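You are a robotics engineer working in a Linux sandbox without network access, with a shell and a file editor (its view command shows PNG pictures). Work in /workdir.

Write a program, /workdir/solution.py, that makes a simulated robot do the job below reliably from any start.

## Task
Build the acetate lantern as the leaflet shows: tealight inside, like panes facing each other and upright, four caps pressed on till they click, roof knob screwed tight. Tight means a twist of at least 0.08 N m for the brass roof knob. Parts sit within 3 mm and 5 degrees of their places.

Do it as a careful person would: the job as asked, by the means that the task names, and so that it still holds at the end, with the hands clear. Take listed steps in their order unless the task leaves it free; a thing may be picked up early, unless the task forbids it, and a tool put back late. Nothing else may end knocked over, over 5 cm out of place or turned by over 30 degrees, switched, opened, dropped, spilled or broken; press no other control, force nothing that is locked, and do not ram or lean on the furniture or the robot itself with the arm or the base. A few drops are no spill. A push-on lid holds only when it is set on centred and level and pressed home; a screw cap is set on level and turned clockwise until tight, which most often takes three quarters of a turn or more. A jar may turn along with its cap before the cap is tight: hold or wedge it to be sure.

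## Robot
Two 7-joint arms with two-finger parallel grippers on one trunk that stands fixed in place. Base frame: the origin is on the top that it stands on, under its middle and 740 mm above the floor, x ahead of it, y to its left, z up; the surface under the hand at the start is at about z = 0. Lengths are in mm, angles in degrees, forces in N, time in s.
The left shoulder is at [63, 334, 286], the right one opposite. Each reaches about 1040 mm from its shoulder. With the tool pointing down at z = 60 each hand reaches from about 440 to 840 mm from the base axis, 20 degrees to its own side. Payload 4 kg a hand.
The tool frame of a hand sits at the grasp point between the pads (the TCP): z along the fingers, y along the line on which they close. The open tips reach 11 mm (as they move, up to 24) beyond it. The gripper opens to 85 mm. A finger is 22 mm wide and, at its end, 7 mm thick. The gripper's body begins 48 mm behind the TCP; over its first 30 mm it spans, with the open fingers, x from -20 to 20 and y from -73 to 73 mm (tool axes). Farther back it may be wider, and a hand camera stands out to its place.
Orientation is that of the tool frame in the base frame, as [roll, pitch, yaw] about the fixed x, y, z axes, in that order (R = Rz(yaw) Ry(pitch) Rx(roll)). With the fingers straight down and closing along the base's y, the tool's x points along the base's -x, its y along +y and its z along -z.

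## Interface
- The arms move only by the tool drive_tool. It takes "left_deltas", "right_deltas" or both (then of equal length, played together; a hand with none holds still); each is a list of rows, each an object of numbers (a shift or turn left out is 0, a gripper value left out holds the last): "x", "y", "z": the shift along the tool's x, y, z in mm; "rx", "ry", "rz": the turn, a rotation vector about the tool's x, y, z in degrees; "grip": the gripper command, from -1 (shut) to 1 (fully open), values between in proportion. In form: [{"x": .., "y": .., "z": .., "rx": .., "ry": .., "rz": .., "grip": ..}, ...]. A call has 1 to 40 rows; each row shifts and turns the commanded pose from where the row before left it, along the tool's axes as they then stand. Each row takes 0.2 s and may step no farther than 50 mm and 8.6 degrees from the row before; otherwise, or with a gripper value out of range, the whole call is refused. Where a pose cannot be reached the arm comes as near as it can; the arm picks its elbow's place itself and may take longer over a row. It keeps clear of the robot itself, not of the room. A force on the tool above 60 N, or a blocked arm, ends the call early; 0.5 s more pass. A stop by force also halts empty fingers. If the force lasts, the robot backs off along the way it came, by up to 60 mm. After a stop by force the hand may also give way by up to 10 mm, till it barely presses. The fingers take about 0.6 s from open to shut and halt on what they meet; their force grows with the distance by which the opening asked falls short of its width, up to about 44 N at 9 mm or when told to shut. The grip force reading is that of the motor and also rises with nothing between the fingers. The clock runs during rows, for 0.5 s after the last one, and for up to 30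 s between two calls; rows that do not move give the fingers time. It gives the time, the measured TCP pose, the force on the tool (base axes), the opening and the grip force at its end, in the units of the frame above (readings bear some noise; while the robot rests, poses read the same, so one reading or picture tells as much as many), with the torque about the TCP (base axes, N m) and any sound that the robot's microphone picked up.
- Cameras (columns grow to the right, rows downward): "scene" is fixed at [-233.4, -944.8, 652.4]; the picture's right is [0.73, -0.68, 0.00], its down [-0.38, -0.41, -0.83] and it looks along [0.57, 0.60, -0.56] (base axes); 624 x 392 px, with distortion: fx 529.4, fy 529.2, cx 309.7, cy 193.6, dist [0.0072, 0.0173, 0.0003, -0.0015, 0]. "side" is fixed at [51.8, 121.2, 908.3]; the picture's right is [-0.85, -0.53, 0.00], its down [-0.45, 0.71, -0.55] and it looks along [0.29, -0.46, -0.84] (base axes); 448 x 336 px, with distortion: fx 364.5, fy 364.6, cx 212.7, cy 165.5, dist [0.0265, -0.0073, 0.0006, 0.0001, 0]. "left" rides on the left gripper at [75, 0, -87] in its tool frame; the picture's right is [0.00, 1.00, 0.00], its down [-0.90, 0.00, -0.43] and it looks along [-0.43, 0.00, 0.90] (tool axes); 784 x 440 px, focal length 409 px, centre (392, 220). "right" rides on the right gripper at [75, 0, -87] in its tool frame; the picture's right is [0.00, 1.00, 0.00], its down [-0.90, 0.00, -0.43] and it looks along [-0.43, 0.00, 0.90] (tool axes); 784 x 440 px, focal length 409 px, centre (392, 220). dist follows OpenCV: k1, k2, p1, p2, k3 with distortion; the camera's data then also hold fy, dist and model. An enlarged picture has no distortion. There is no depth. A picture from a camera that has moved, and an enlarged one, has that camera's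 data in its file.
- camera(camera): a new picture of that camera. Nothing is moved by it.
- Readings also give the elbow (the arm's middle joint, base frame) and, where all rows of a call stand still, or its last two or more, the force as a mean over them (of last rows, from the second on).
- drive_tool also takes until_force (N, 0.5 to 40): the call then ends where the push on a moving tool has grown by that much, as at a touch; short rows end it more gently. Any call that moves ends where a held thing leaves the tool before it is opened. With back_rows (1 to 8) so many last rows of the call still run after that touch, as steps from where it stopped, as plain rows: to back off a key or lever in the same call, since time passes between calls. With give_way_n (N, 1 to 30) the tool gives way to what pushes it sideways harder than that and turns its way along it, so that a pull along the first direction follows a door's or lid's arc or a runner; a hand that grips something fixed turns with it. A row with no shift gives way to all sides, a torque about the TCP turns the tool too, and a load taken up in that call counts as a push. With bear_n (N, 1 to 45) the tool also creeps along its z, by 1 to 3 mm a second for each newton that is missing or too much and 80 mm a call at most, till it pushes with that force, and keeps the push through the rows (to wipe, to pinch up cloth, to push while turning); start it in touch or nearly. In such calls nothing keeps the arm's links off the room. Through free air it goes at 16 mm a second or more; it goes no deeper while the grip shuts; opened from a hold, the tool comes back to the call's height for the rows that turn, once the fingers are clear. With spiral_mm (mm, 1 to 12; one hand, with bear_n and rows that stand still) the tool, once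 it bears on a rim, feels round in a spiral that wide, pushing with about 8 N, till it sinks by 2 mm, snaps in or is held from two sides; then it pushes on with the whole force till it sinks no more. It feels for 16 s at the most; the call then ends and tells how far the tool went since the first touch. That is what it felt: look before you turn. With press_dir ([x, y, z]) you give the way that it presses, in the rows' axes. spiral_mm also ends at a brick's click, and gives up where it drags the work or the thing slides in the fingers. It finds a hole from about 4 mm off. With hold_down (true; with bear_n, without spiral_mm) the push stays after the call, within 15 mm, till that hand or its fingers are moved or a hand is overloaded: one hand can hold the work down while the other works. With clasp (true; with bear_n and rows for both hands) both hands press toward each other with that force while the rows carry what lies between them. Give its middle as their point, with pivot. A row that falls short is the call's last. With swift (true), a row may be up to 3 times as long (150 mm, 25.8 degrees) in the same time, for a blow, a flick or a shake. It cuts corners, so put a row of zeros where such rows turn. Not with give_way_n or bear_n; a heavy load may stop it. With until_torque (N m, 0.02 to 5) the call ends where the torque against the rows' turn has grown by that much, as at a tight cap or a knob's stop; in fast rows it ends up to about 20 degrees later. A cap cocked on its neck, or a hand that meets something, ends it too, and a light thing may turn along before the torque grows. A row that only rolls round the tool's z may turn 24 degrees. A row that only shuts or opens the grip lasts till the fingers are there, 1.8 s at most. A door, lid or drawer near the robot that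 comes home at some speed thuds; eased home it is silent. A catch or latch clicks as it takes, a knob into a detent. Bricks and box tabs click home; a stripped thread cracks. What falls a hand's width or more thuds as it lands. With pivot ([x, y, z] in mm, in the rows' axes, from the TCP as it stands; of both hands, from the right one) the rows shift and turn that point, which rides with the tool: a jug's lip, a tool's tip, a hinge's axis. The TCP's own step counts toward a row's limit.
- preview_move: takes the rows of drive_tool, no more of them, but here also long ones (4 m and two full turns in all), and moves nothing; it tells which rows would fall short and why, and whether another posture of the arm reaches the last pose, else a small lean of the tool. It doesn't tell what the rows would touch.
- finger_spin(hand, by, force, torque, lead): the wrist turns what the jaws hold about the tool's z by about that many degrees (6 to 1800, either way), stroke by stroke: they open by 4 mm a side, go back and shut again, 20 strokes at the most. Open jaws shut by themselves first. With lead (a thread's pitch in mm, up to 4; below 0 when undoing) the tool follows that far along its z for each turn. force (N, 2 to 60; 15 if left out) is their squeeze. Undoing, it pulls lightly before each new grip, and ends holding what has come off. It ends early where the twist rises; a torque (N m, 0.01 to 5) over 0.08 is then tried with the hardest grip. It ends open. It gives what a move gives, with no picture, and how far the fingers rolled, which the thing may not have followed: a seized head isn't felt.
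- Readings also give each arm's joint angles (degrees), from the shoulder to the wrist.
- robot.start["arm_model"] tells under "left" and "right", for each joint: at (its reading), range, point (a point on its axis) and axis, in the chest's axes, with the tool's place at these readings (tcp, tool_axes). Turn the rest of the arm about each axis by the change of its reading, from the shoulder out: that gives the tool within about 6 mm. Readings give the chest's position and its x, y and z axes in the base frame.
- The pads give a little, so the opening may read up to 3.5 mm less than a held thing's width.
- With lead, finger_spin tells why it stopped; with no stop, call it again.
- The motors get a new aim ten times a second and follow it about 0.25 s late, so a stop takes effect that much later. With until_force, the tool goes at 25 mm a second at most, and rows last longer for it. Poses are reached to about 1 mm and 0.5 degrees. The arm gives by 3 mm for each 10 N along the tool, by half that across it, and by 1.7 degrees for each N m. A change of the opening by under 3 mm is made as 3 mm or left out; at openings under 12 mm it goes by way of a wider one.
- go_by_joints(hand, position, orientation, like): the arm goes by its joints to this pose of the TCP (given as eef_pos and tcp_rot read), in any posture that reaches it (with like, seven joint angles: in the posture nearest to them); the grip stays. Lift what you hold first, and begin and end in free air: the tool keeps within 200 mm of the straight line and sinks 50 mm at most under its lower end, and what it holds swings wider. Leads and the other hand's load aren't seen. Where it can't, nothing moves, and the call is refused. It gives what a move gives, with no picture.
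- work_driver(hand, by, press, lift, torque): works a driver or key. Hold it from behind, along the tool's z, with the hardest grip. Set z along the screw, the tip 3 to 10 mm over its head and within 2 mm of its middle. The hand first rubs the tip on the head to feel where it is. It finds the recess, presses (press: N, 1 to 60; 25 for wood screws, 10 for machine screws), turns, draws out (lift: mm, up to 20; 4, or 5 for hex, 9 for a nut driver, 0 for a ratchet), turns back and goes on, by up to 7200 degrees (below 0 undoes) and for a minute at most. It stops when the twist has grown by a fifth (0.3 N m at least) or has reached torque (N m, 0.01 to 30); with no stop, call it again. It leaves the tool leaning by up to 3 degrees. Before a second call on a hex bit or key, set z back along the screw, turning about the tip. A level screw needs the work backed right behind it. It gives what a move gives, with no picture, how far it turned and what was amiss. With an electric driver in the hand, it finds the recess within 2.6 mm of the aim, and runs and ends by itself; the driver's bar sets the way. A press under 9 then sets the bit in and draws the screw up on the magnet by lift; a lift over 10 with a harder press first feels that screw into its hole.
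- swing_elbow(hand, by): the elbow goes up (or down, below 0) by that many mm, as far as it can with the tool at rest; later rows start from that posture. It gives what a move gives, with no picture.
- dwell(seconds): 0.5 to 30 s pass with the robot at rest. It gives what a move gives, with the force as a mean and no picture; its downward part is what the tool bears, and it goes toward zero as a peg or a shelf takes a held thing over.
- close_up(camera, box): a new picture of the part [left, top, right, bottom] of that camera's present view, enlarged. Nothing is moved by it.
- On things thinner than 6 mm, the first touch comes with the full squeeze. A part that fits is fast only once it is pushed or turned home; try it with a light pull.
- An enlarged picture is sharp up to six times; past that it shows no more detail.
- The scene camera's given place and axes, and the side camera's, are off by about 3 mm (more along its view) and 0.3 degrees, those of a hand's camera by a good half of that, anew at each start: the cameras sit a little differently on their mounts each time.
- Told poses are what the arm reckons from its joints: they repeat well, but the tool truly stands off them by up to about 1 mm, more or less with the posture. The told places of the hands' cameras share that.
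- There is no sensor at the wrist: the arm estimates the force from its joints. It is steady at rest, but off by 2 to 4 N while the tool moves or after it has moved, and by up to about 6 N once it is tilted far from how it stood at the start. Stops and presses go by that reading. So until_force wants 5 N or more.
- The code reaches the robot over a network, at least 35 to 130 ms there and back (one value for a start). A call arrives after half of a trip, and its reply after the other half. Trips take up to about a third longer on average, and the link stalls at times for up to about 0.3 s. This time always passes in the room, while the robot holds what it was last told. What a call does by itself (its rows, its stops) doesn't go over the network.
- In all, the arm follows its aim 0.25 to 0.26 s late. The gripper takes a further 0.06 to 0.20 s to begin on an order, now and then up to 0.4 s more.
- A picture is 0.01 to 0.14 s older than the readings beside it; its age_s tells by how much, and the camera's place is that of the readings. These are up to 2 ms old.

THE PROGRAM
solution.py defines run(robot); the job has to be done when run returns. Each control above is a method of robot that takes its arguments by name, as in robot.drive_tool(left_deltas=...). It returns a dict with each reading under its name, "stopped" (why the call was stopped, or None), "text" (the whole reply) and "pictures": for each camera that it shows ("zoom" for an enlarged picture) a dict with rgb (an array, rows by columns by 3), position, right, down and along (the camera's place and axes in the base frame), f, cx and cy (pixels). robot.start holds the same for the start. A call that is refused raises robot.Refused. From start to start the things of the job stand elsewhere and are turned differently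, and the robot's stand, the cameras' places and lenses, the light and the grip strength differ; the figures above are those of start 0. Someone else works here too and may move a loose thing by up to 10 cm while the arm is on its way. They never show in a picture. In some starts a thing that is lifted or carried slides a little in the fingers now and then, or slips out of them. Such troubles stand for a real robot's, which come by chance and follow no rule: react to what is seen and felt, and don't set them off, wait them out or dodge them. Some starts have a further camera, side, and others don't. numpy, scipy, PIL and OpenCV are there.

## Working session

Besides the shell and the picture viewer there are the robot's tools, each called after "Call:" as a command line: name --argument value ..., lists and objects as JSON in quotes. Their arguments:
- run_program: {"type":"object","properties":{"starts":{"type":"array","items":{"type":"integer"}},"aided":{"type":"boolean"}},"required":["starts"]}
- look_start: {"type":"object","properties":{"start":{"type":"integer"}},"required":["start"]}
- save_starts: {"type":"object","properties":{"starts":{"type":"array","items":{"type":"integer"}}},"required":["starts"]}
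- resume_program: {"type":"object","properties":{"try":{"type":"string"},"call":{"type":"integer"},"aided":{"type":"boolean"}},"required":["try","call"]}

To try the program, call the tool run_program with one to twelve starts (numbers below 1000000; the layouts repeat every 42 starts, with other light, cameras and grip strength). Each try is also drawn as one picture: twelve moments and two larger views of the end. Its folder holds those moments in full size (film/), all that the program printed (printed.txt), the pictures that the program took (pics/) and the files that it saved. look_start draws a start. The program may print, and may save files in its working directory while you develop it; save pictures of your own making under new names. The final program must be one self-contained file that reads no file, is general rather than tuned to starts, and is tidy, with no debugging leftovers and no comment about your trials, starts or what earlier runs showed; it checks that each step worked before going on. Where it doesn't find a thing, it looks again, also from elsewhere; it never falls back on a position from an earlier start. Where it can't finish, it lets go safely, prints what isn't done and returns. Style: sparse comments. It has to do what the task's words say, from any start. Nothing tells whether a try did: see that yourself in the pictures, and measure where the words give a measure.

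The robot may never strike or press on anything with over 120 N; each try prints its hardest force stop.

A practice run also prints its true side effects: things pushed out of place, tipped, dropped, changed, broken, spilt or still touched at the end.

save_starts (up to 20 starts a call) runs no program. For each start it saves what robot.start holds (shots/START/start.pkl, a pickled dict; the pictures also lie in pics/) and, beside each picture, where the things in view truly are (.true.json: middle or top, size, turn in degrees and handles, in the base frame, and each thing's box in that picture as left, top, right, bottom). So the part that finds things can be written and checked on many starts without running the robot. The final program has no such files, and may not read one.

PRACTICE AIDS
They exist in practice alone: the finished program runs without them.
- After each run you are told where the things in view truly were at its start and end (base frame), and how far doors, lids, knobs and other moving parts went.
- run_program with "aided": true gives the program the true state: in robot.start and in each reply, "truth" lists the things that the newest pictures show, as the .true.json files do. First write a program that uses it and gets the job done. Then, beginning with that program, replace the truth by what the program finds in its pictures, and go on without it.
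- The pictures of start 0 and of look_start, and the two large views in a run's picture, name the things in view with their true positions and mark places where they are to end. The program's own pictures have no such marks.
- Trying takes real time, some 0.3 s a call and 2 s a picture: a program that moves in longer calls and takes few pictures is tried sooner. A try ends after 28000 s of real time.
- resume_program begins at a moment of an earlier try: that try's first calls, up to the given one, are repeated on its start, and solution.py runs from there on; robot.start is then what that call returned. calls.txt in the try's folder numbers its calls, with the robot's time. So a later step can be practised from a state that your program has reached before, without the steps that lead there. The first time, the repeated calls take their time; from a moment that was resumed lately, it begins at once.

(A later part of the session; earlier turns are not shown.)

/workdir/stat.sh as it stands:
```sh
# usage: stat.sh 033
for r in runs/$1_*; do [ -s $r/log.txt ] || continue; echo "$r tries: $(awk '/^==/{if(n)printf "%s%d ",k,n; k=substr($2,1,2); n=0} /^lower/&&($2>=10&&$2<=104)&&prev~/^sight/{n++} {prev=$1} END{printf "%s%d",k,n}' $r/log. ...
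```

Call:
run_program --starts '[163,164,165,166,167,126,130,133,142,143,200,201]'

```text
start 163: the program ran to its end; ended at 998 s after 526 calls; force stops 0; side effects: none; picture: runs/036_start163/film.png
truly, at the start (base frame, mm): lantern base middle [269.0, -385.0, 17.0], turned -176.0 degrees; lantern post middle [223.0, -267.0, 72.0], turned -91.0 degrees; lantern post middle [269.0, -268.0, 72.0], turned -91.0 degrees; lantern post middle [315.0, -269.0, 72.0], turned -91.0 degrees; lantern post middle [360.0, -270.0, 72.0], turned -91.0 degrees; battery tealight middle [211.0, -499.0, 18.0], turned 1.0 degrees; green lantern pane middle [335.0, -589.0, 55.0], turned -91.0 degrees; green lantern pane middle [239.0, -587.0, 55.0], turned -91.0 degrees; red lantern pane middle [287.0, -588.0, 55.0], turned -91.0 degrees; red lantern pane middle [383.0, -590.0, 55.0], turned -91.0 degrees; lantern top frame middle [442.0, -403.0, 5.0], turned -87.0 degrees; copper lantern roof middle [375.0, -158.0, 31.0], turned -78.0 degrees; gold post cap middle [75.0, -580.0, 9.0], turned 179.0 degrees; gold post cap middle [453.0, -627.0, 9.0], turned 135.0 degrees; gold post cap middle [501.0, -523.0, 9.0], turned -4.0 degrees; gold post cap middle [541.0, -668.0, 9.0], turned -81.0 degrees
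truly, at the end (base frame, mm): lantern base middle [269.0, -385.0, 17.0], turned -176.0 degrees; lantern post middle [314.0, -334.0, 80.0], turned -86.0 degrees; lantern post middle [218.0, -340.0, 80.0], turned -86.0 degrees; lantern post middle [225.0, -436.0, 80.0], turned -86.0 degrees; lantern post middle [320.0, -429.0, 80.0], turned -86.0 degrees; battery tealight middle [270.0, -385.0, 44.0], turned -16.0 degrees; green lantern pane middle [272.0, -433.0, 76.0], turned 3.0 degrees; green lantern pane middle [266.0, -337.0, 76.0], turned 3.0 degrees; red lantern pane middle [221.0, -388.0, 76.0], turned -87.0 degrees; red lantern pane middle [317.0, -382.0, 76.0], turned -87.0 degrees; lantern top frame middle [269.0, -385.0, 133.0], turned -87.0 degrees; copper lantern roof middle [269.0, -385.0, 162.0], turned -87.0 degrees; gold post cap middle [218.0, -340.0, 148.0], turned -64.0 degrees; gold post cap middle [314.0, -334.0, 147.0], turned 164.0 degrees; gold post cap middle [225.0, -436.0, 147.0], turned 74.0 degrees; gold post cap middle [320.0, -429.0, 147.0], turned 5.0 degrees
The lantern is built.

start 164: the simulator could not run this start; take another

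start 165: the simulator could not run this start; take another

start 166: the program ran to its end; ended at 1028 s after 531 calls; force stops 0; side effects: none; picture: runs/036_start166/film.png
truly, at the start (base frame, mm): lantern base middle [344.0, -85.0, 17.0], turned 10.0 degrees; lantern post middle [184.0, 102.0, 72.0], turned -67.0 degrees; lantern post middle [227.0, 120.0, 72.0], turned -67.0 degrees; lantern post middle [269.0, 138.0, 72.0], turned -67.0 degrees; lantern post middle [311.0, 156.0, 72.0], turned -67.0 degrees; battery tealight middle [14.0, 109.0, 18.0], turned 17.0 degrees; green lantern pane middle [309.0, -232.0, 55.0], turned -90.0 degrees; green lantern pane middle [213.0, -232.0, 55.0], turned -90.0 degrees; red lantern pane middle [261.0, -232.0, 55.0], turned -90.0 degrees; red lantern pane middle [357.0, -232.0, 55.0], turned -90.0 degrees; lantern top frame middle [61.0, -174.0, 5.0], turned 70.0 degrees; copper lantern roof middle [291.0, 247.0, 31.0], turned 168.0 degrees; gold post cap middle [374.0, -363.0, 9.0], turned -134.0 degrees; gold post cap middle [214.0, -56.0, 9.0], turned 157.0 degrees; gold post cap middle [249.0, -355.0, 9.0], turned -119.0 degrees; gold post cap middle [177.0, -310.0, 9.0], turned 133.0 degrees
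truly, at the end (base frame, mm): lantern base middle [344.0, -85.0, 17.0], turned 10.0 degrees; lantern post middle [305.0, -140.0, 80.0], turned -80.0 degrees; lantern post middle [400.0, -124.0, 80.0], turned -80.0 degrees; lantern post middle [384.0, -29.0, 80.0], turned -80.0 degrees; lantern post middle [289.0, -45.0, 80.0], turned -80.0 degrees; battery tealight middle [345.0, -84.0, 44.0], turned -93.0 degrees; green lantern pane middle [352.0, -132.0, 76.0], turned 9.0 degrees; green lantern pane middle [337.0, -37.0, 76.0], turned 9.0 degrees; red lantern pane middle [297.0, -92.0, 76.0], turned -81.0 degrees; red lantern pane middle [392.0, -77.0, 76.0], turned -81.0 degrees; lantern top frame middle [344.0, -85.0, 133.0], turned 99.0 degrees; copper lantern roof middle [344.0, -85.0, 162.0], turned 98.0 degrees; gold post cap middle [400.0, -124.0, 147.0], turned -44.0 degrees; gold post cap middle [289.0, -45.0, 147.0], turned -118.0 degrees; gold post cap middle [305.0, -140.0, 147.0], turned -44.0 degrees; gold post cap middle [384.0, -29.0, 147.0], turned 147.0 degrees
The lantern is built.

start 167: the program ran to its end; ended at 1063 s after 546 calls; force stops 0; side effects: none; picture: runs/036_start167/film.png
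truly, at the start (base frame, mm): lantern base middle [184.0, -47.0, 17.0], turned -85.0 degrees; lantern post middle [77.0, 79.0, 72.0], turned -90.0 degrees; lantern post middle [123.0, 80.0, 72.0], turned -90.0 degrees; lantern post middle [169.0, 80.0, 72.0], turned -90.0 degrees; lantern post middle [215.0, 80.0, 72.0], turned -90.0 degrees; battery tealight middle [500.0, 181.0, 18.0], turned 52.0 degrees; green lantern pane middle [317.0, -229.0, 55.0], turned -89.0 degrees; green lantern pane middle [221.0, -230.0, 55.0], turned -89.0 degrees; red lantern pane middle [269.0, -230.0, 55.0], turned -89.0 degrees; red lantern pane middle [365.0, -228.0, 55.0], turned -89.0 degrees; lantern top frame middle [348.0, 25.0, 5.0], turned -78.0 degrees; copper lantern roof middle [269.0, 222.0, 31.0], turned 110.0 degrees; gold post cap middle [330.0, -440.0, 9.0], turned 13.0 degrees; gold post cap middle [246.0, -320.0, 9.0], turned 157.0 degrees; gold post cap middle [283.0, -321.0, 9.0], turned 164.0 degrees; gold post cap middle [422.0, -219.0, 9.0], turned 52.0 degrees
truly, at the end (base frame, mm): lantern base middle [184.0, -47.0, 17.0], turned -86.0 degrees; lantern post middle [133.0, -2.0, 80.0], turned 5.0 degrees; lantern post middle [235.0, -91.0, 80.0], turned 4.0 degrees; lantern post middle [140.0, -98.0, 80.0], turned -85.0 degrees; battery tealight middle [184.0, -47.0, 44.0], turned -43.0 degrees; green lantern pane middle [180.0, 1.0, 76.0], turned 4.0 degrees; green lantern pane middle [187.0, -94.0, 76.0], turned 4.0 degrees; red lantern pane middle [136.0, -50.0, 76.0], turned -86.0 degrees; red lantern pane middle [232.0, -44.0, 76.0], turned -86.0 degrees; lantern top frame middle [184.0, -47.0, 133.0], turned -87.0 degrees; copper lantern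 roof middle [183.0, -47.0, 162.0], turned 93.0 degrees; gold post cap middle [228.0, 5.0, 147.0], turned 83.0 degrees; gold post cap middle [235.0, -91.0, 147.0], turned -119.0 degrees; gold post cap middle [133.0, -2.0, 147.0], turned -71.0 degrees; gold post cap middle [140.0, -98.0, 147.0], turned 96.0 degrees; brass roof knob middle [183.0, -47.0, 196.0], turned 90.0 degrees
Trouble: the fingers missed the cap.
The lantern is built.

start 126: the program ran to its end; ended at 1038 s after 531 calls; force stops 0; side effects: none; picture: runs/036_start126/film.png
truly, at the start (base frame, mm): lantern base middle [311.0, -371.0, 17.0], turned -95.0 degrees; lantern post middle [177.0, -250.0, 72.0], turned -91.0 degrees; lantern post middle [223.0, -250.0, 72.0], turned -91.0 degrees; lantern post middle [269.0, -251.0, 72.0], turned -91.0 degrees; lantern post middle [315.0, -251.0, 72.0], turned -91.0 degrees; battery tealight middle [308.0, 1.0, 18.0], turned 151.0 degrees; green lantern pane middle [280.0, -515.0, 55.0], turned -89.0 degrees; green lantern pane middle [184.0, -517.0, 55.0], turned -89.0 degrees; red lantern pane middle [232.0, -516.0, 55.0], turned -89.0 degrees; red lantern pane middle [328.0, -515.0, 55.0], turned -89.0 degrees; lantern top frame middle [467.0, -413.0, 5.0], turned -88.0 degrees; copper lantern roof middle [480.0, -3.0, 31.0], turned -105.0 degrees; gold post cap middle [317.0, -653.0, 9.0], turned -7.0 degrees; gold post cap middle [432.0, -629.0, 9.0], turned -112.0 degrees; gold post cap middle [404.0, -541.0, 9.0], turned 169.0 degrees; gold post cap middle [184.0, -334.0, 9.0], turned -127.0 degrees
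truly, at the end (base frame, mm): lantern base middle [311.0, -371.0, 17.0], turned -95.0 degrees; lantern post middle [363.0, -328.0, 80.0], turned -5.0 degrees; lantern post middle [258.0, -414.0, 80.0], turned -96.0 degrees; lantern post middle [268.0, -318.0, 80.0], turned 174.0 degrees; lantern post middle [354.0, -423.0, 80.0], turned -96.0 degrees; battery tealight middle [311.0, -371.0, 44.0], turned 76.0 degrees; green lantern pane middle [358.0, -376.0, 76.0], turned -96.0 degrees; green lantern pane middle [263.0, -366.0, 76.0], turned -97.0 degrees; red lantern pane middle [316.0, -323.0, 76.0], turned -7.0 degrees; red lantern pane middle [305.0, -419.0, 76.0], turned -6.0 degrees; lantern top frame middle [311.0, -371.0, 133.0], turned -7.0 degrees; copper lantern roof middle [311.0, -371.0, 162.0], turned 173.0 degrees; gold post cap middle [258.0, -414.0, 147.0], turned 38.0 degrees; gold post cap middle [354.0, -423.0, 147.0], turned -87.0 degrees; gold post cap middle [363.0, -328.0, 147.0], turned -148.0 degrees; gold post cap middle [268.0, -318.0, 147.0], turned -121.0 degrees
The lantern is built.

start 130: the program ran to its end; ended at 1069 s after 530 calls; force stops 0; side effects: none; picture: runs/036_start130/film.png
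truly, at the start (base frame, mm): lantern base middle [248.0, 4.0, 17.0], turned 164.0 degrees; lantern post middle [241.0, 130.0, 72.0], turned -90.0 degrees; lantern post middle [287.0, 130.0, 72.0], turned -90.0 degrees; lantern post middle [333.0, 130.0, 72.0], turned -90.0 degrees; lantern post middle [379.0, 130.0, 72.0], turned -90.0 degrees; battery tealight middle [429.0, 195.0, 18.0], turned -107.0 degrees; green lantern pane middle [362.0, -214.0, 55.0], turned -89.0 degrees; green lantern pane middle [266.0, -216.0, 55.0], turned -89.0 degrees; red lantern pane middle [314.0, -215.0, 55.0], turned -89.0 degrees; red lantern pane middle [410.0, -213.0, 55.0], turned -89.0 degrees; lantern top frame middle [439.0, 7.0, 5.0], turned -110.0 degrees; copper lantern roof middle [393.0, 304.0, 31.0], turned 133.0 degrees; gold post cap middle [359.0, -115.0, 9.0], turned 178.0 degrees; gold post cap middle [222.0, -358.0, 9.0], turned -129.0 degrees; gold post cap middle [512.0, -332.0, 9.0], turned 58.0 degrees; gold post cap middle [123.0, -36.0, 9.0], turned -39.0 degrees
truly, at the end (base frame, mm): lantern base middle [248.0, 4.0, 17.0], turned 164.0 degrees; lantern post middle [280.0, -56.0, 80.0], turned -106.0 degrees; lantern post middle [215.0, 63.0, 80.0], turned -16.0 degrees; lantern post middle [188.0, -29.0, 80.0], turned 164.0 degrees; lantern post middle [308.0, 36.0, 80.0], turned -106.0 degrees; battery tealight middle [248.0, 4.0, 44.0], turned -153.0 degrees; green lantern pane middle [202.0, 18.0, 76.0], turned -106.0 degrees; green lantern pane middle [295.0, -10.0, 76.0], turned -106.0 degrees; red lantern pane middle [235.0, -43.0, 76.0], turned -16.0 degrees; red lantern pane middle [262.0, 49.0, 76.0], turned 163.0 degrees; lantern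 top frame middle [249.0, 3.0, 133.0], turned -106.0 degrees; copper lantern roof middle [249.0, 4.0, 162.0], turned 164.0 degrees; gold post cap middle [188.0, -29.0, 147.0], turned 178.0 degrees; gold post cap middle [280.0, -56.0, 147.0], turned -34.0 degrees; gold post cap middle [308.0, 36.0, 147.0], turned 118.0 degrees; gold post cap middle [215.0, 63.0, 147.0], turned 58.0 degrees
Trouble: the fingers missed the roof.
The lantern is built.

start 133: the program ran to its end; ended at 1185 s after 594 calls; force stops 0; side effects: none; picture: runs/036_start133/film.png
truly, at the start (base frame, mm): lantern base middle [303.0, -340.0, 17.0], turned -91.0 degrees; lantern post middle [217.0, -206.0, 72.0], turned -83.0 degrees; lantern post middle [263.0, -200.0, 72.0], turned -83.0 degrees; lantern post middle [308.0, -195.0, 72.0], turned -83.0 degrees; lantern post middle [354.0, -189.0, 72.0], turned -83.0 degrees; battery tealight middle [339.0, -98.0, 18.0], turned -23.0 degrees; green lantern pane middle [302.0, -580.0, 55.0], turned -116.0 degrees; green lantern pane middle [216.0, -538.0, 55.0], turned -116.0 degrees; red lantern pane middle [259.0, -559.0, 55.0], turned -116.0 degrees; red lantern pane middle [345.0, -601.0, 55.0], turned -116.0 degrees; lantern top frame middle [455.0, -352.0, 5.0], turned 89.0 degrees; copper lantern roof middle [137.0, -26.0, 31.0], turned -61.0 degrees; gold post cap middle [258.0, -704.0, 9.0], turned 162.0 degrees; gold post cap middle [465.0, -619.0, 9.0], turned -158.0 degrees; gold post cap middle [199.0, -290.0, 9.0], turned 103.0 degrees; gold post cap middle [337.0, -456.0, 9.0], turned 44.0 degrees
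truly, at the end (base frame, mm): lantern base middle [303.0, -340.0, 17.0], turned -91.0 degrees; lantern post middle [353.0, -294.0, 80.0], turned 178.0 degrees; lantern post middle [257.0, -291.0, 80.0], turned -92.0 degrees; lantern post middle [254.0, -387.0, 80.0], turned 179.0 degrees; lantern post middle [350.0, -390.0, 80.0], turned -92.0 degrees; battery tealight middle [303.0, -340.0, 44.0], turned 46.0 degrees; green lantern pane middle [351.0, -342.0, 76.0], turned -92.0 degrees; green lantern pane middle [255.0, -338.0, 76.0], turned -93.0 degrees; red lantern pane middle [305.0, -292.0, 76.0], turned -2.0 degrees; red lantern pane middle [301.0, -388.0, 76.0], turned -2.0 degrees; lantern top frame middle [303.0, -340.0, 133.0], turned 87.0 degrees; copper lantern roof middle [303.0, -340.0, 162.0], turned -4.0 degrees; gold post cap middle [353.0, -294.0, 147.0], turned -103.0 degrees; gold post cap middle [350.0, -390.0, 147.0], turned -124.0 degrees; gold post cap middle [257.0, -291.0, 147.0], turned 29.0 degrees; gold post cap middle [254.0, -387.0, 147.0], turned 99.0 degrees
Trouble: the fingers missed the cap.
Trouble: the roof slipped out of the right hand.
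The lantern is built.

start 142: the simulator could not run this start; take another

start 143: the program ran to its end; ended at 959 s after 487 calls; force stops 0; side effects: none; picture: runs/036_start143/film.png
truly, at the start (base frame, mm): lantern base middle [239.0, -400.0, 17.0], turned -151.0 degrees; lantern post middle [217.0, -254.0, 72.0], turned -77.0 degrees; lantern post middle [262.0, -243.0, 72.0], turned -77.0 degrees; lantern post middle [306.0, -232.0, 72.0], turned -77.0 degrees; lantern post middle [351.0, -222.0, 72.0], turned -77.0 degrees; battery tealight middle [199.0, -87.0, 18.0], turned 98.0 degrees; green lantern pane middle [333.0, -584.0, 55.0], turned -73.0 degrees; green lantern pane middle [241.0, -612.0, 55.0], turned -73.0 degrees; red lantern pane middle [287.0, -598.0, 55.0], turned -73.0 degrees; red lantern pane middle [379.0, -570.0, 55.0], turned -73.0 degrees; lantern top frame middle [420.0, -415.0, 5.0], turned -90.0 degrees; copper lantern roof middle [434.0, -187.0, 31.0], turned -1.0 degrees; gold post cap middle [220.0, -759.0, 9.0], turned 53.0 degrees; gold post cap middle [94.0, -520.0, 9.0], turned 29.0 degrees; gold post cap middle [180.0, -701.0, 9.0], turned -162.0 degrees; gold post cap middle [451.0, -744.0, 9.0], turned 56.0 degrees
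truly, at the end (base frame, mm): lantern base middle [239.0, -400.0, 17.0], turned -151.0 degrees; lantern post middle [259.0, -335.0, 80.0], turned 28.0 degrees; lantern post middle [174.0, -381.0, 80.0], turned -152.0 degrees; lantern post middle [220.0, -465.0, 80.0], turned -152.0 degrees; lantern post middle [304.0, -420.0, 80.0], turned -151.0 degrees; battery tealight middle [239.0, -400.0, 44.0], turned 27.0 degrees; green lantern pane middle [217.0, -358.0, 76.0], turned 28.0 degrees; green lantern pane middle [261.0, -443.0, 76.0], turned 28.0 degrees; red lantern pane middle [196.0, -422.0, 76.0], turned -62.0 degrees; red lantern pane middle [282.0, -378.0, 76.0], turned -62.0 degrees; lantern top frame middle [239.0, -400.0, 133.0], turned -153.0 degrees; copper lantern roof middle [239.0, -400.0, 162.0], turned -63.0 degrees; gold post cap middle [304.0, -420.0, 147.0], turned 100.0 degrees; gold post cap middle [174.0, -381.0, 147.0], turned 79.0 degrees; gold post cap middle [220.0, -465.0, 147.0], turned -155.0 degrees; gold post cap middle [259.0, -335.0, 147.0], turned -157.0 degrees
The lantern is built.

start 200: the program ran to its end; ended at 983 s after 511 calls; force stops 0; side effects: none; picture: runs/036_start200/film.png
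truly, at the start (base frame, mm): lantern base middle [309.0, -402.0, 17.0], turned -83.0 degrees; lantern post middle [186.0, -274.0, 72.0], turned -86.0 degrees; lantern post middle [232.0, -271.0, 72.0], turned -86.0 degrees; lantern post middle [278.0, -268.0, 72.0], turned -86.0 degrees; lantern post middle [323.0, -265.0, 72.0], turned -86.0 degrees; battery tealight middle [410.0, -282.0, 18.0], turned -67.0 degrees; green lantern pane middle [375.0, -591.0, 55.0], turned -70.0 degrees; green lantern pane middle [284.0, -624.0, 55.0], turned -70.0 degrees; red lantern pane middle [329.0, -608.0, 55.0], turned -70.0 degrees; red lantern pane middle [420.0, -575.0, 55.0], turned -70.0 degrees; lantern top frame middle [470.0, -415.0, 5.0], turned -90.0 degrees; copper lantern roof middle [344.0, -124.0, 31.0], turned -85.0 degrees; gold post cap middle [114.0, -732.0, 9.0], turned 55.0 degrees; gold post cap middle [124.0, -420.0, 9.0], turned -72.0 degrees; gold post cap middle [209.0, -563.0, 9.0], turned 38.0 degrees; gold post cap middle [229.0, -758.0, 9.0], turned -40.0 degrees
truly, at the end (base frame, mm): lantern base middle [309.0, -402.0, 17.0], turned -83.0 degrees; lantern post middle [255.0, -360.0, 80.0], turned -83.0 degrees; lantern post middle [267.0, -455.0, 80.0], turned -83.0 degrees; lantern post middle [362.0, -444.0, 80.0], turned -84.0 degrees; lantern post middle [351.0, -349.0, 80.0], turned -83.0 degrees; battery tealight middle [309.0, -402.0, 44.0], turned -80.0 degrees; green lantern pane middle [314.0, -450.0, 76.0], turned 6.0 degrees; green lantern pane middle [304.0, -354.0, 76.0], turned 6.0 degrees; red lantern pane middle [261.0, -407.0, 76.0], turned -84.0 degrees; red lantern pane middle [357.0, -397.0, 76.0], turned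 -84.0 degrees; lantern top frame middle [309.0, -402.0, 133.0], turned 6.0 degrees; copper lantern roof middle [309.0, -402.0, 162.0], turned -84.0 degrees; gold post cap middle [351.0, -349.0, 147.0], turned 141.0 degrees; gold post cap middle [255.0, -360.0, 147.0], turned -12.0 degrees; gold post cap middle [267.0, -455.0, 147.0], turned 73.0 degrees; gold post cap middle [362.0, -444.0, 147.0], turned 7.0 degrees
The lantern is built.

start 201: the program ran to its end; ended at 950 s after 575 calls; force stops 0; side effects: none; picture: runs/036_start201/film.png
truly, at the start (base frame, mm): lantern base middle [229.0, -418.0, 17.0], turned -108.0 degrees; lantern post middle [205.0, -281.0, 72.0], turned -79.0 degrees; lantern post middle [251.0, -272.0, 72.0], turned -79.0 degrees; lantern post middle [296.0, -263.0, 72.0], turned -79.0 degrees; lantern post middle [341.0, -255.0, 72.0], turned -79.0 degrees; battery tealight middle [495.0, -201.0, 18.0], turned 54.0 degrees; green lantern pane middle [311.0, -624.0, 55.0], turned -93.0 degrees; green lantern pane middle [215.0, -618.0, 55.0], turned -93.0 degrees; red lantern pane middle [263.0, -621.0, 55.0], turned -93.0 degrees; red lantern pane middle [359.0, -626.0, 55.0], turned -93.0 degrees; lantern top frame middle [431.0, -408.0, 5.0], turned -86.0 degrees; copper lantern roof middle [227.0, -79.0, 31.0], turned -30.0 degrees; gold post cap middle [317.0, -709.0, 9.0], turned -48.0 degrees; gold post cap middle [509.0, -693.0, 9.0], turned -172.0 degrees; gold post cap middle [112.0, -530.0, 9.0], turned -22.0 degrees; gold post cap middle [476.0, -524.0, 9.0], turned 82.0 degrees
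truly, at the end (base frame, mm): lantern base middle [229.0, -418.0, 17.0], turned -108.0 degrees; lantern post middle [197.0, -358.0, 80.0], turned -17.0 degrees; lantern post middle [169.0, -450.0, 80.0], turned -107.0 degrees; lantern post middle [289.0, -387.0, 80.0], turned -108.0 degrees; lantern post middle [261.0, -478.0, 80.0], turned -108.0 degrees; battery tealight middle [229.0, -418.0, 44.0], turned -13.0 degrees; green lantern pane middle [275.0, -433.0, 76.0], turned -107.0 degrees; green lantern pane middle [183.0, -403.0, 76.0], turned -107.0 degrees; red lantern pane middle [244.0, -372.0, 76.0], turned -18.0 degrees; red lantern pane middle [215.0, -464.0, 76.0], turned -17.0 degrees; lantern top frame middle [229.0, -418.0, 133.0], turned -107.0 degrees; copper lantern roof middle [227.0, -79.0, 31.0], turned -30.0 degrees; gold post cap middle [317.0, -709.0, 9.0], turned -48.0 degrees; gold post cap middle [169.0, -450.0, 147.0], turned -76.0 degrees; gold post cap middle [112.0, -530.0, 9.0], turned -22.0 degrees; gold post cap middle [675.0, 118.0, 11.0], turned -67.0 degrees
Trouble: the fingers missed the top frame.
Trouble: the top frame slipped out of the right hand.
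Trouble: the cap slipped out of the right hand.
Trouble: the cap slipped out of the right hand.
Trouble: the cap is not where it was.
Not done: cap 1, cap 3, cap 4, roof, knob.
```

```bash
cd /workdir; sh stat.sh 036; grep -v "^   cand\|^   lantern" runs/036_start201/log.txt | sed -n '/== top frame/,$p' | cut -c1-190 | head -150
```

```text
runs/036_start126 tries: te1 po1 po2 po1 po1 to1 ca2 ca4 ca1 ca1 ro1 kn1 thumbs 0 END [] asked for 2.00 2 t 1033.00
runs/036_start130 tries: te1 po1 po1 po1 po1 to1 ca1 ca1 ca1 ca1 ro1 kn1 thumbs 0 END [] asked for 2.00 2 t 1060.40
runs/036_start133 tries: te1 po1 po2 po1 po1 to1 ca1 ca1 ca1 ca1 ro2 kn1 thumbs 0 END [] asked for 9.00 2 t 1178.10
runs/036_start142 tries: te1 po1 po1 po1 po1 to1 ca1 ca0 thumbs 1  
runs/036_start143 tries: te1 po1 po1 po1 po1 to1 ca2 ca1 ca1 ca1 ro1 kn1 thumbs 0 END [] asked for 2.00 2 t 952.90
runs/036_start163 tries: te1 po2 po1 po1 po1 to1 ca1 ca1 ca1 ca1 ro1 kn1 thumbs 3 END [] asked for 2.00 2 t 993.00
runs/036_start164 tries: te1 po1 po2 po1 po1 to2 ca1 ca2 ca1 thumbs 0  
runs/036_start165 tries: te1 po1 po1 po1 po1 to1 ca1 ca1 ca1 thumbs 1  
runs/036_start166 tries: te1 po1 po1 po2 po1 to1 ca1 ca1 ca1 ca1 ro1 kn1 thumbs 4 END [] asked for 2.00 2 t 1022.00
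runs/036_start167 tries: te1 po2 po1 po1 po1 to1 ca1 ca1 ca1 ca1 ro1 kn1 thumbs 0 END [] asked for 2.00 2 t 1055.40
runs/036_start200 tries: te1 po1 po1 po1 po1 to1 ca1 ca1 ca1 ca1 ro1 kn1 thumbs 1 END [] asked for 2.00 2 t 978.80
runs/036_start201 tries: te1 po1 po1 po1 po1 to1 ca1 ca0 thumbs 0 END ['cap 1', 'cap 3', 'cap 4', 'roof', 'knob'] 
== top frame right 15 7.50 [0.00 0.00 1.00] t 458.90
  85 lantern base 0.93 [-0.24 -0.06 0.01 0.00 0.00 -0.09]
  86 guide post 0.93 [0.29 0.38 0.00 0.03 -0.10 -0.16]
  87 guide post 0.93 [0.10 0.47 -0.00 0.02 0.08 -0.23]
  88 guide post 0.97 [-0.14 -0.52 0.00 -0.19 0.10 -0.50]
  89 guide post 0.95 [-0.03 -0.20 0.00 -0.17 -0.06 -0.50]
pins [0.37 0.10 -0.21 0.02 -0.27 -0.17 0.10 0.08]
  90 take top frame 1.00 0.95 [-1.28 -0.29 -0.28 0.00 -0.00 -0.08] [1.28]
grip 0.00 err [-0.26 -0.51 0.07 -0.21 -0.00 -0.03] [0.40 -0.20 0.20] t 477.80
TROUBLE the fingers missed the top frame
state 477.80
STOCK missing [] []
state 519.20
== top frame right 30 8.30 [0.00 0.00 1.00] t 519.20
  91 lantern base 0.93 [-0.04 -0.05 0.15 0.00 0.00 -0.06]
  92 guide post 0.90 [0.08 0.15 0.00 -0.01 -0.01 -0.05]
  93 guide post 0.87 [-0.11 0.21 -0.00 0.06 0.03 0.10]
  94 guide post 0.92 [-0.07 0.06 0.00 0.04 0.03 0.10]
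  95 guide post 0.93 [0.12 0.07 0.00 0.03 -0.05 -0.20]
pins [0.44 0.19 -0.24 0.05 -0.29 -0.24 0.09 0.01]
  96 take top frame 0.98 0.95 [0.15 -0.20 -0.48 0.00 -0.00 0.04] [1.26]
grip 30.90 err [0.23 0.17 0.12 -0.05 -0.10 -0.08] [0.50 0.10 0.20] t 557.00
STOP stopped in row 5 (right hand): the held thing left the tool; the commanded pose is now the measured one
SLIP top frame [456.66 -347.15 173.32] t 559.90 width 0.00
TROUBLE the top frame slipped out of the right hand
state 559.90
  97 lantern base 0.93 [-0.11 0.13 -0.18 0.00 -0.00 -0.01]
  98 guide post 0.91 [0.16 0.05 0.00 0.05 -0.13 -0.07]
  99 guide post 0.93 [0.07 0.08 -0.00 0.07 -0.01 -0.04]
  100 guide post 0.91 [-0.08 0.03 -0.00 -0.02 0.02 0.00]
  101 guide post 0.96 [0.04 -0.07 -0.00 -0.05 -0.02 0.16]
pins [0.34 0.14 -0.17 -0.03 -0.30 -0.16 0.10 0.06]
  103 lantern base 0.90 [-0.07 0.18 -0.35 0.00 -0.00 0.08]
  105 check top frame 0.33 0.17 [-2.11 -0.55 1.01] [0.33 0.28 0.31]
STOCK missing [] []
state 606.80
== top frame right 15 8.10 [0.00 0.00 1.00] t 606.80
  106 lantern base 0.93 [-0.53 0.25 0.37 0.00 0.00 -0.05]
  107 guide post 0.95 [0.06 0.06 -0.00 0.04 -0.03 -0.17]
  108 guide post 0.88 [0.06 0.11 -0.00 0.02 -0.06 0.07]
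  109 guide post 0.97 [0.02 -0.10 -0.00 -0.05 0.00 -0.02]
  110 guide post 0.94 [0.09 0.10 0.00 0.04 -0.05 0.03]
pins [0.35 0.09 -0.23 0.03 -0.26 -0.17 0.10 0.05]
  111 take top frame 0.96 0.95 [-0.47 -0.31 -0.57 -0.00 -0.00 -0.08] [1.24]
grip 30.90 err [0.04 0.06 -0.42 -0.14 -0.10 -0.16] [0.50 -0.90 -0.50] t 644.10
  112 lantern base 0.90 [0.24 -0.16 -0.10 0.00 -0.00 -0.02]
  113 guide post 0.93 [0.14 0.44 0.00 0.05 -0.02 -0.23]
  114 guide post 0.92 [-0.01 0.31 -0.00 0.03 -0.00 -0.06]
  115 guide post 0.85 [0.07 -0.04 -0.00 -0.08 -0.09 0.14]
  116 guide post 0.94 [0.17 0.11 -0.00 0.02 -0.08 -0.22]
pins [0.43 0.23 -0.26 0.05 -0.36 -0.24 0.12 -0.05]
lower 28 False [-1.16 -0.69 27.40 -0.09 0.40 -0.27] [-0.30 -0.50 -0.60]
  117 load top frame 0.81 [-0.52 -0.11 0.81 -0.02 -0.20 -0.41] [0.81 0.75 0.37 0.32 0.74 0.75 0.75 0.75 0.75 0.74 0.75 0.75 0.63 0.80 0.32 0.38 0.37 0.38] t 654.60
  118 near post 0.85 [-0.25 0.02 0.00 -0.00 -0.00 0.00]
sight [-1.33 -0.49 28.51 -0.12 0.10 -0.57]
lower 22 False [-0.73 0.08 21.02 -0.12 0.20 -0.07] [1.00 -0.20 -1.60]
lower 14 False [-0.03 0.19 14.02 -0.12 0.20 -0.07] [0.50 -0.80 -1.60]
lower 7 False [-0.01 0.29 7.01 -0.12 0.10 -0.07] [1.20 0.60 -0.40]
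lower -6 True [0.28 0.30 0.12 -0.02 -0.10 -0.10] [0.60 0.20 0.20]
  119 load top frame 0.82 [0.40 -0.11 0.43 0.34 -0.52 -0.11] [0.80 0.73 0.76 0.31 0.35 0.36 0.75 0.74 0.54 0.79 0.82 0.80 0.65 0.65 0.65 0.32 0.32 0.33] t 664.00
  120 near post 0.86 [0.07 0.15 -0.00 -0.00 0.00 -0.01]
sight [0.84 0.13 0.56 0.32 -0.62 -0.20]
  122 lantern base 0.71 [-0.04 0.21 0.93 0.00 0.00 -0.30]
  124 check top frame 0.95 0.98 [0.37 -1.21 -0.62] [0.95 0.90 0.18]
state 671.60
== cap 2 right 30 10.50 [0.00 0.00 1.00] t 671.60
  125 take cap 0.90 0.96 [-0.08 0.13 -0.52 0.00 0.00 -0.00] [1.19]
grip 16.80 err [-0.13 0.21 -0.47 0.05 -0.10 -0.09] [0.70 -0.90 1.60] t 691.40
  126 lantern base 0.82 [0.80 1.34 -1.82 -0.00 -0.00 -0.01]
  127 guide post 1.00 [-0.25 -1.00 -0.00 0.02 0.02 0.46]
lower 16.60 False [0.44 -0.03 17.10 -0.17 -0.00 -0.15] [1.40 -1.60 -0.20]
  128 load cap 1.00 [-1.34 0.01 0.11 0.00 0.11 0.00] [1.00] t 702.10
  129 near post 0.95 [0.23 0.14 0.00 -0.00 0.00 -0.00]
sight [-0.95 -0.16 17.21 -0.17 0.11 -0.15]
lower 10.60 False [-0.09 -0.26 11.41 -0.17 0.11 -0.15] [0.80 -1.20 0.00]
lower 2.60 False [-0.02 -0.19 3.21 -0.17 0.11 -0.15] [0.50 -0.50 -0.10]
lower -6 True [0.26 -0.17 1.41 -0.17 0.11 -0.15] [0.70 -0.60 1.40]
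HEARD heard: snap t 708.90
press True [0.33 -0.05 -1.99 -0.08 0.11 -0.20] [0.10 -0.10 1.00]
state 710.90
== cap 4 right 8 8.10 [0.00 0.00 1.00] t 710.90
  130 take cap 1.00 0.95 [-0.19 -0.51 -0.74 0.00 0.00 0.00] [1.28]
grip 16.80 err [0.18 -0.14 0.74 -0.27 0.10 0.20] [1.30 -0.30 -0.30] t 728.80
HEARD heard: thud t 733.00
STOP stopped in row 11 (right hand): the held thing left the tool; the commanded pose is now the measured one
SLIP cap [290.93 -386.80 178.09] t 733.00 width 0.00
TROUBLE the cap slipped out of the right hand
state 733.00
  131 lantern base 0.77 [-0.86 -1.10 0.49 0.00 0.00 0.20]
  132 guide post 0.99 [-0.08 -0.97 0.00 -0.29 0.02 0.15]
  134 lantern base 0.58 [0.57 0.46 -0.66 0.00 0.00 0.28]
  136 check cap 0.16 0.10 [1.49 1.97 -0.04] [0.16 0.07 0.05]
STOCK missing [] []
state 794.70
== cap 4 right 15 11.40 [0.00 0.00 1.00] t 794.70
  137 take cap 0.94 0.97 [-3.56 -7.14 8.19 -59.34 90.00 0.00] [1.18 1.18 0.79 0.79 0.79]
state 817.90
== cap right 15 27.40 [0.00 0.00 1.00] t 817.90
  139 take cap 0.88 0.97 [0.60 0.09 -0.14 -0.42 0.00 0.00] [1.12 1.11 1.11 1.11 0.91]
grip 16.80 err [-0.73 -0.29 -0.14 0.02 -0.10 0.06] [0.50 -0.10 -0.80] t 848.50
stage [479.99 -137.61 7.90 -0.06 20.00 -90.00] 20
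HEARD heard: thud t 861.00
  140 load cap 0.00 [-0.00 0.00 0.00 0.00 0.00 0.00] [0.00 -1.00 -0.06 -0.06 -0.06] t 862.30
STOP stopped in row 1 (right hand): the held thing left the tool; the commanded pose is now the measured one
SLIP cap [477.95 -137.51 186.40] t 863.30 width 0.00
TROUBLE the cap slipped out of the right hand
state 863.30
STOCK missing [] []
state 911.70
== cap 1 left 15 10.90 [0.00 0.00 1.00] t 894.30
elbow 47.00 [-7.40 9.20 47.00 82.30 -6.60 91.80 8.10]
  141 take cap 0.49 0.31 [3.02 11.26 8.44 96.44 90.00 0.00] [0.53 0.46 0.41 0.38 0.38]
TROUBLE the cap is not where it was
state 939.50
END ['cap 1', 'cap 3', 'cap 4', 'roof', 'knob']
```

```bash
cd /workdir; grep -v "^   cand\|^   lantern" runs/036_start163/log.txt | sed -n '/== cap/,/== roof/p' | grep "^==\|HEARD\|press\|thumb\|check\|lower -6" | cut -c1-190
```

```text
== cap 2 right 30 10.60 [0.00 0.00 1.00] t 527.90
lower -6 True [0.68 -0.16 1.29 -0.00 0.19 -0.06] [-2.80 -0.30 2.20]
press False [0.21 0.28 -2.51 -0.00 0.19 -0.06] [-3.00 -0.20 2.80]
HEARD heard: snap t 565.50
== cap 3 right 22 9.30 [0.00 0.00 1.00] t 566.50
lower -6 True [0.66 0.87 2.43 0.00 0.01 0.20] [-2.10 0.30 0.60]
press False [0.96 0.47 -1.07 0.00 0.01 0.20] [-2.00 -0.70 2.00]
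  119 check cap 0.71 0.94 [0.44 -0.66 1.60] [0.71 0.66 0.10]
HEARD heard: snap t 613.60
thumb 18 True [1.52 0.38 -0.23 0.10 0.30 0.14] [-2.70 -0.50 4.20]
== cap 1 right 8 7.40 [0.00 0.00 1.00] t 615.50
lower -6 True [0.88 0.18 0.84 -0.10 -0.23 0.22] [-3.40 -0.70 1.20]
press False [1.39 0.36 -2.97 -0.10 -0.43 0.22] [-1.70 -0.30 3.30]
  128 check cap 0.83 0.94 [0.58 -0.12 1.01] [0.83 0.78 0.08]
HEARD heard: snap t 660.80
thumb 18 True [1.87 -0.49 -0.41 -0.30 0.30 0.14] [-2.20 -0.30 4.40]
== cap 4 right 0 7.10 [0.00 0.00 1.00] t 662.60
lower -6 True [0.67 -0.12 1.34 -0.01 -0.31 -0.15] [-2.00 0.10 1.50]
press False [1.90 -0.37 -2.66 0.09 -0.51 -0.15] [-1.90 -0.30 3.00]
  137 check cap 0.82 0.94 [0.06 -0.30 1.23] [0.82 0.46 0.21]
HEARD heard: snap t 716.40
thumb 18 True [2.03 0.01 -1.11 -0.10 0.20 0.04] [-0.50 0.30 2.60]
== roof right 15 6.60 [0.00 0.00 1.00] t 718.50
```

```bash
cd /workdir; for s in 142 164 165; do echo "-- $s"; tail -4 runs/036_start$s/log.txt | cut -c1-160; ls -la --time-style=full-iso runs/036_start$s/log.txt; ls runs/036_start$s | grep -v pkl | tr '\n' ' '; done; ls -la --time-style=full-iso runs/036_start{143,201,126}/log.txt; grep "cand cap" runs/036_start201/log.txt | tail -22 | cut -c1-150
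```

```text
-- 142
state 646.70
== cap 2 left 8 5.90 [0.00 0.00 1.00] t 646.70
  114 take cap 0.96 0.93 [0.36 -0.48 -1.31 -0.00 0.00 -0.00] [1.24]
grip 16.80 err [-0.54 0.49 0.04 -0.01 -0.00 -0.10] [0.80 0.20 -0.60] t 664.00
-rw-r--r-- 1 agent agent 19388 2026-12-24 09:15:07.723806437 +0000 runs/036_start142/log.txt
log.txt pics printed.txt solution.py -- 164
  126 near post 0.91 [-0.29 1.29 0.00 -0.00 -0.00 0.01]
sight [0.22 -0.40 17.20 0.10 -0.10 -0.26]
lower 10.60 False [-0.11 0.10 10.80 0.10 -0.10 -0.26] [0.90 0.10 1.00]
lower 2.60 False [0.53 -0.19 2.61 -0.19 0.00 -0.02] [-0.10 0.10 1.00]
-rw-r--r-- 1 agent agent 18063 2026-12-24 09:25:02.675834880 +0000 runs/036_start164/log.txt
log.txt pics printed.txt solution.py -- 165
  121 load cap 0.87 [-0.51 0.01 -0.23 -0.00 0.13 -0.00] [0.87 -0.08 -0.21 0.21 0.14] t 640.00
  122 near post 0.88 [-0.20 0.03 -0.00 -0.00 0.00 0.01]
sight [-0.13 0.43 16.47 0.20 0.33 -0.20]
lower 10.60 False [0.14 0.49 10.17 -0.10 -0.07 -0.09] [2.00 0.10 3.00]
-rw-r--r-- 1 agent agent 16477 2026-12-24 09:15:06.463806377 +0000 runs/036_start165/log.txt
log.txt pics printed.txt solution.py -rw-r--r-- 1 agent agent 22339 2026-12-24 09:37:30.955870652 +0000 runs/036_start126/log.txt
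-rw-r--r-- 1 agent agent 20104 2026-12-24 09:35:15.075864156 +0000 runs/036_start143/log.txt
-rw-r--r-- 1 agent agent 31404 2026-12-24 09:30:59.443851935 +0000 runs/036_start201/log.txt
   cand cap [509.89 -693.31 -0.00 -0.00 -0.00 0.00] [1.00 0.91] 1.00 False
   cand cap [476.30 -523.88 -0.00 -0.00 -0.00 -0.00] [1.00 0.85] 1.00 False
   cand cap [113.24 -529.88 -0.00 0.00 0.00 0.00] [1.00 0.83] 1.00 False
   cand cap [316.98 -709.37 -0.00 -0.00 -0.00 -0.00] [1.00 0.84] 1.00 False
   cand cap [432.17 -217.90 0.00 -0.00 0.00 0.00] [0.80 0.50] 0.80 True
   cand cap [426.28 -212.76 -0.00 -0.00 0.00 -0.00] [0.72 0.54] 0.72 True
   cand cap [408.79 150.13 0.00 -0.00 -0.00 -0.00] [0.71 0.48] 0.71 False
   cand cap [408.64 209.87 -0.00 -0.00 -0.00 -0.00] [0.71 0.41] 0.71 False
   cand cap [113.07 -530.23 -0.00 0.00 0.00 0.00] [1.00 0.83] 1.00 False
   cand cap [316.74 -709.60 -0.00 -0.00 -0.00 -0.00] [1.00 0.85] 1.00 False
   cand cap [358.71 -542.52 -0.00 -0.00 0.00 0.00] [0.96 0.88] 0.96 False
   cand cap [432.40 -219.18 0.00 -0.00 -0.00 0.00] [0.77 0.47] 0.77 True
   cand cap [424.85 -212.34 -0.00 -0.00 0.00 0.00] [0.73 0.53] 0.73 True
   cand cap [407.87 150.94 0.00 -0.00 -0.00 -0.00] [0.65 0.48] 0.65 False
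   cand cap [407.79 209.81 0.00 -0.00 -0.00 -0.00] [0.61 0.31] 0.61 False
   cand cap [316.79 -709.53 -0.00 -0.00 -0.00 -0.00] [1.00 0.85] 1.00 False
   cand cap [113.11 -530.09 -0.00 0.00 0.00 0.00] [0.98 0.84] 0.98 False
   cand cap [432.57 -218.48 0.00 -0.00 -0.00 0.00] [0.78 0.48] 0.78 True
   cand cap [425.90 -212.56 -0.00 -0.00 0.00 -0.00] [0.77 0.54] 0.77 True
   cand cap [407.61 149.99 -0.00 -0.00 -0.00 -0.00] [0.77 0.48] 0.77 False
   cand cap [408.21 209.64 -0.00 -0.00 -0.00 -0.00] [0.71 0.41] 0.71 False
   cand cap [234.46 380.36 0.00 -0.00 -0.00 0.00] [0.69 0.50] 0.69 False
```

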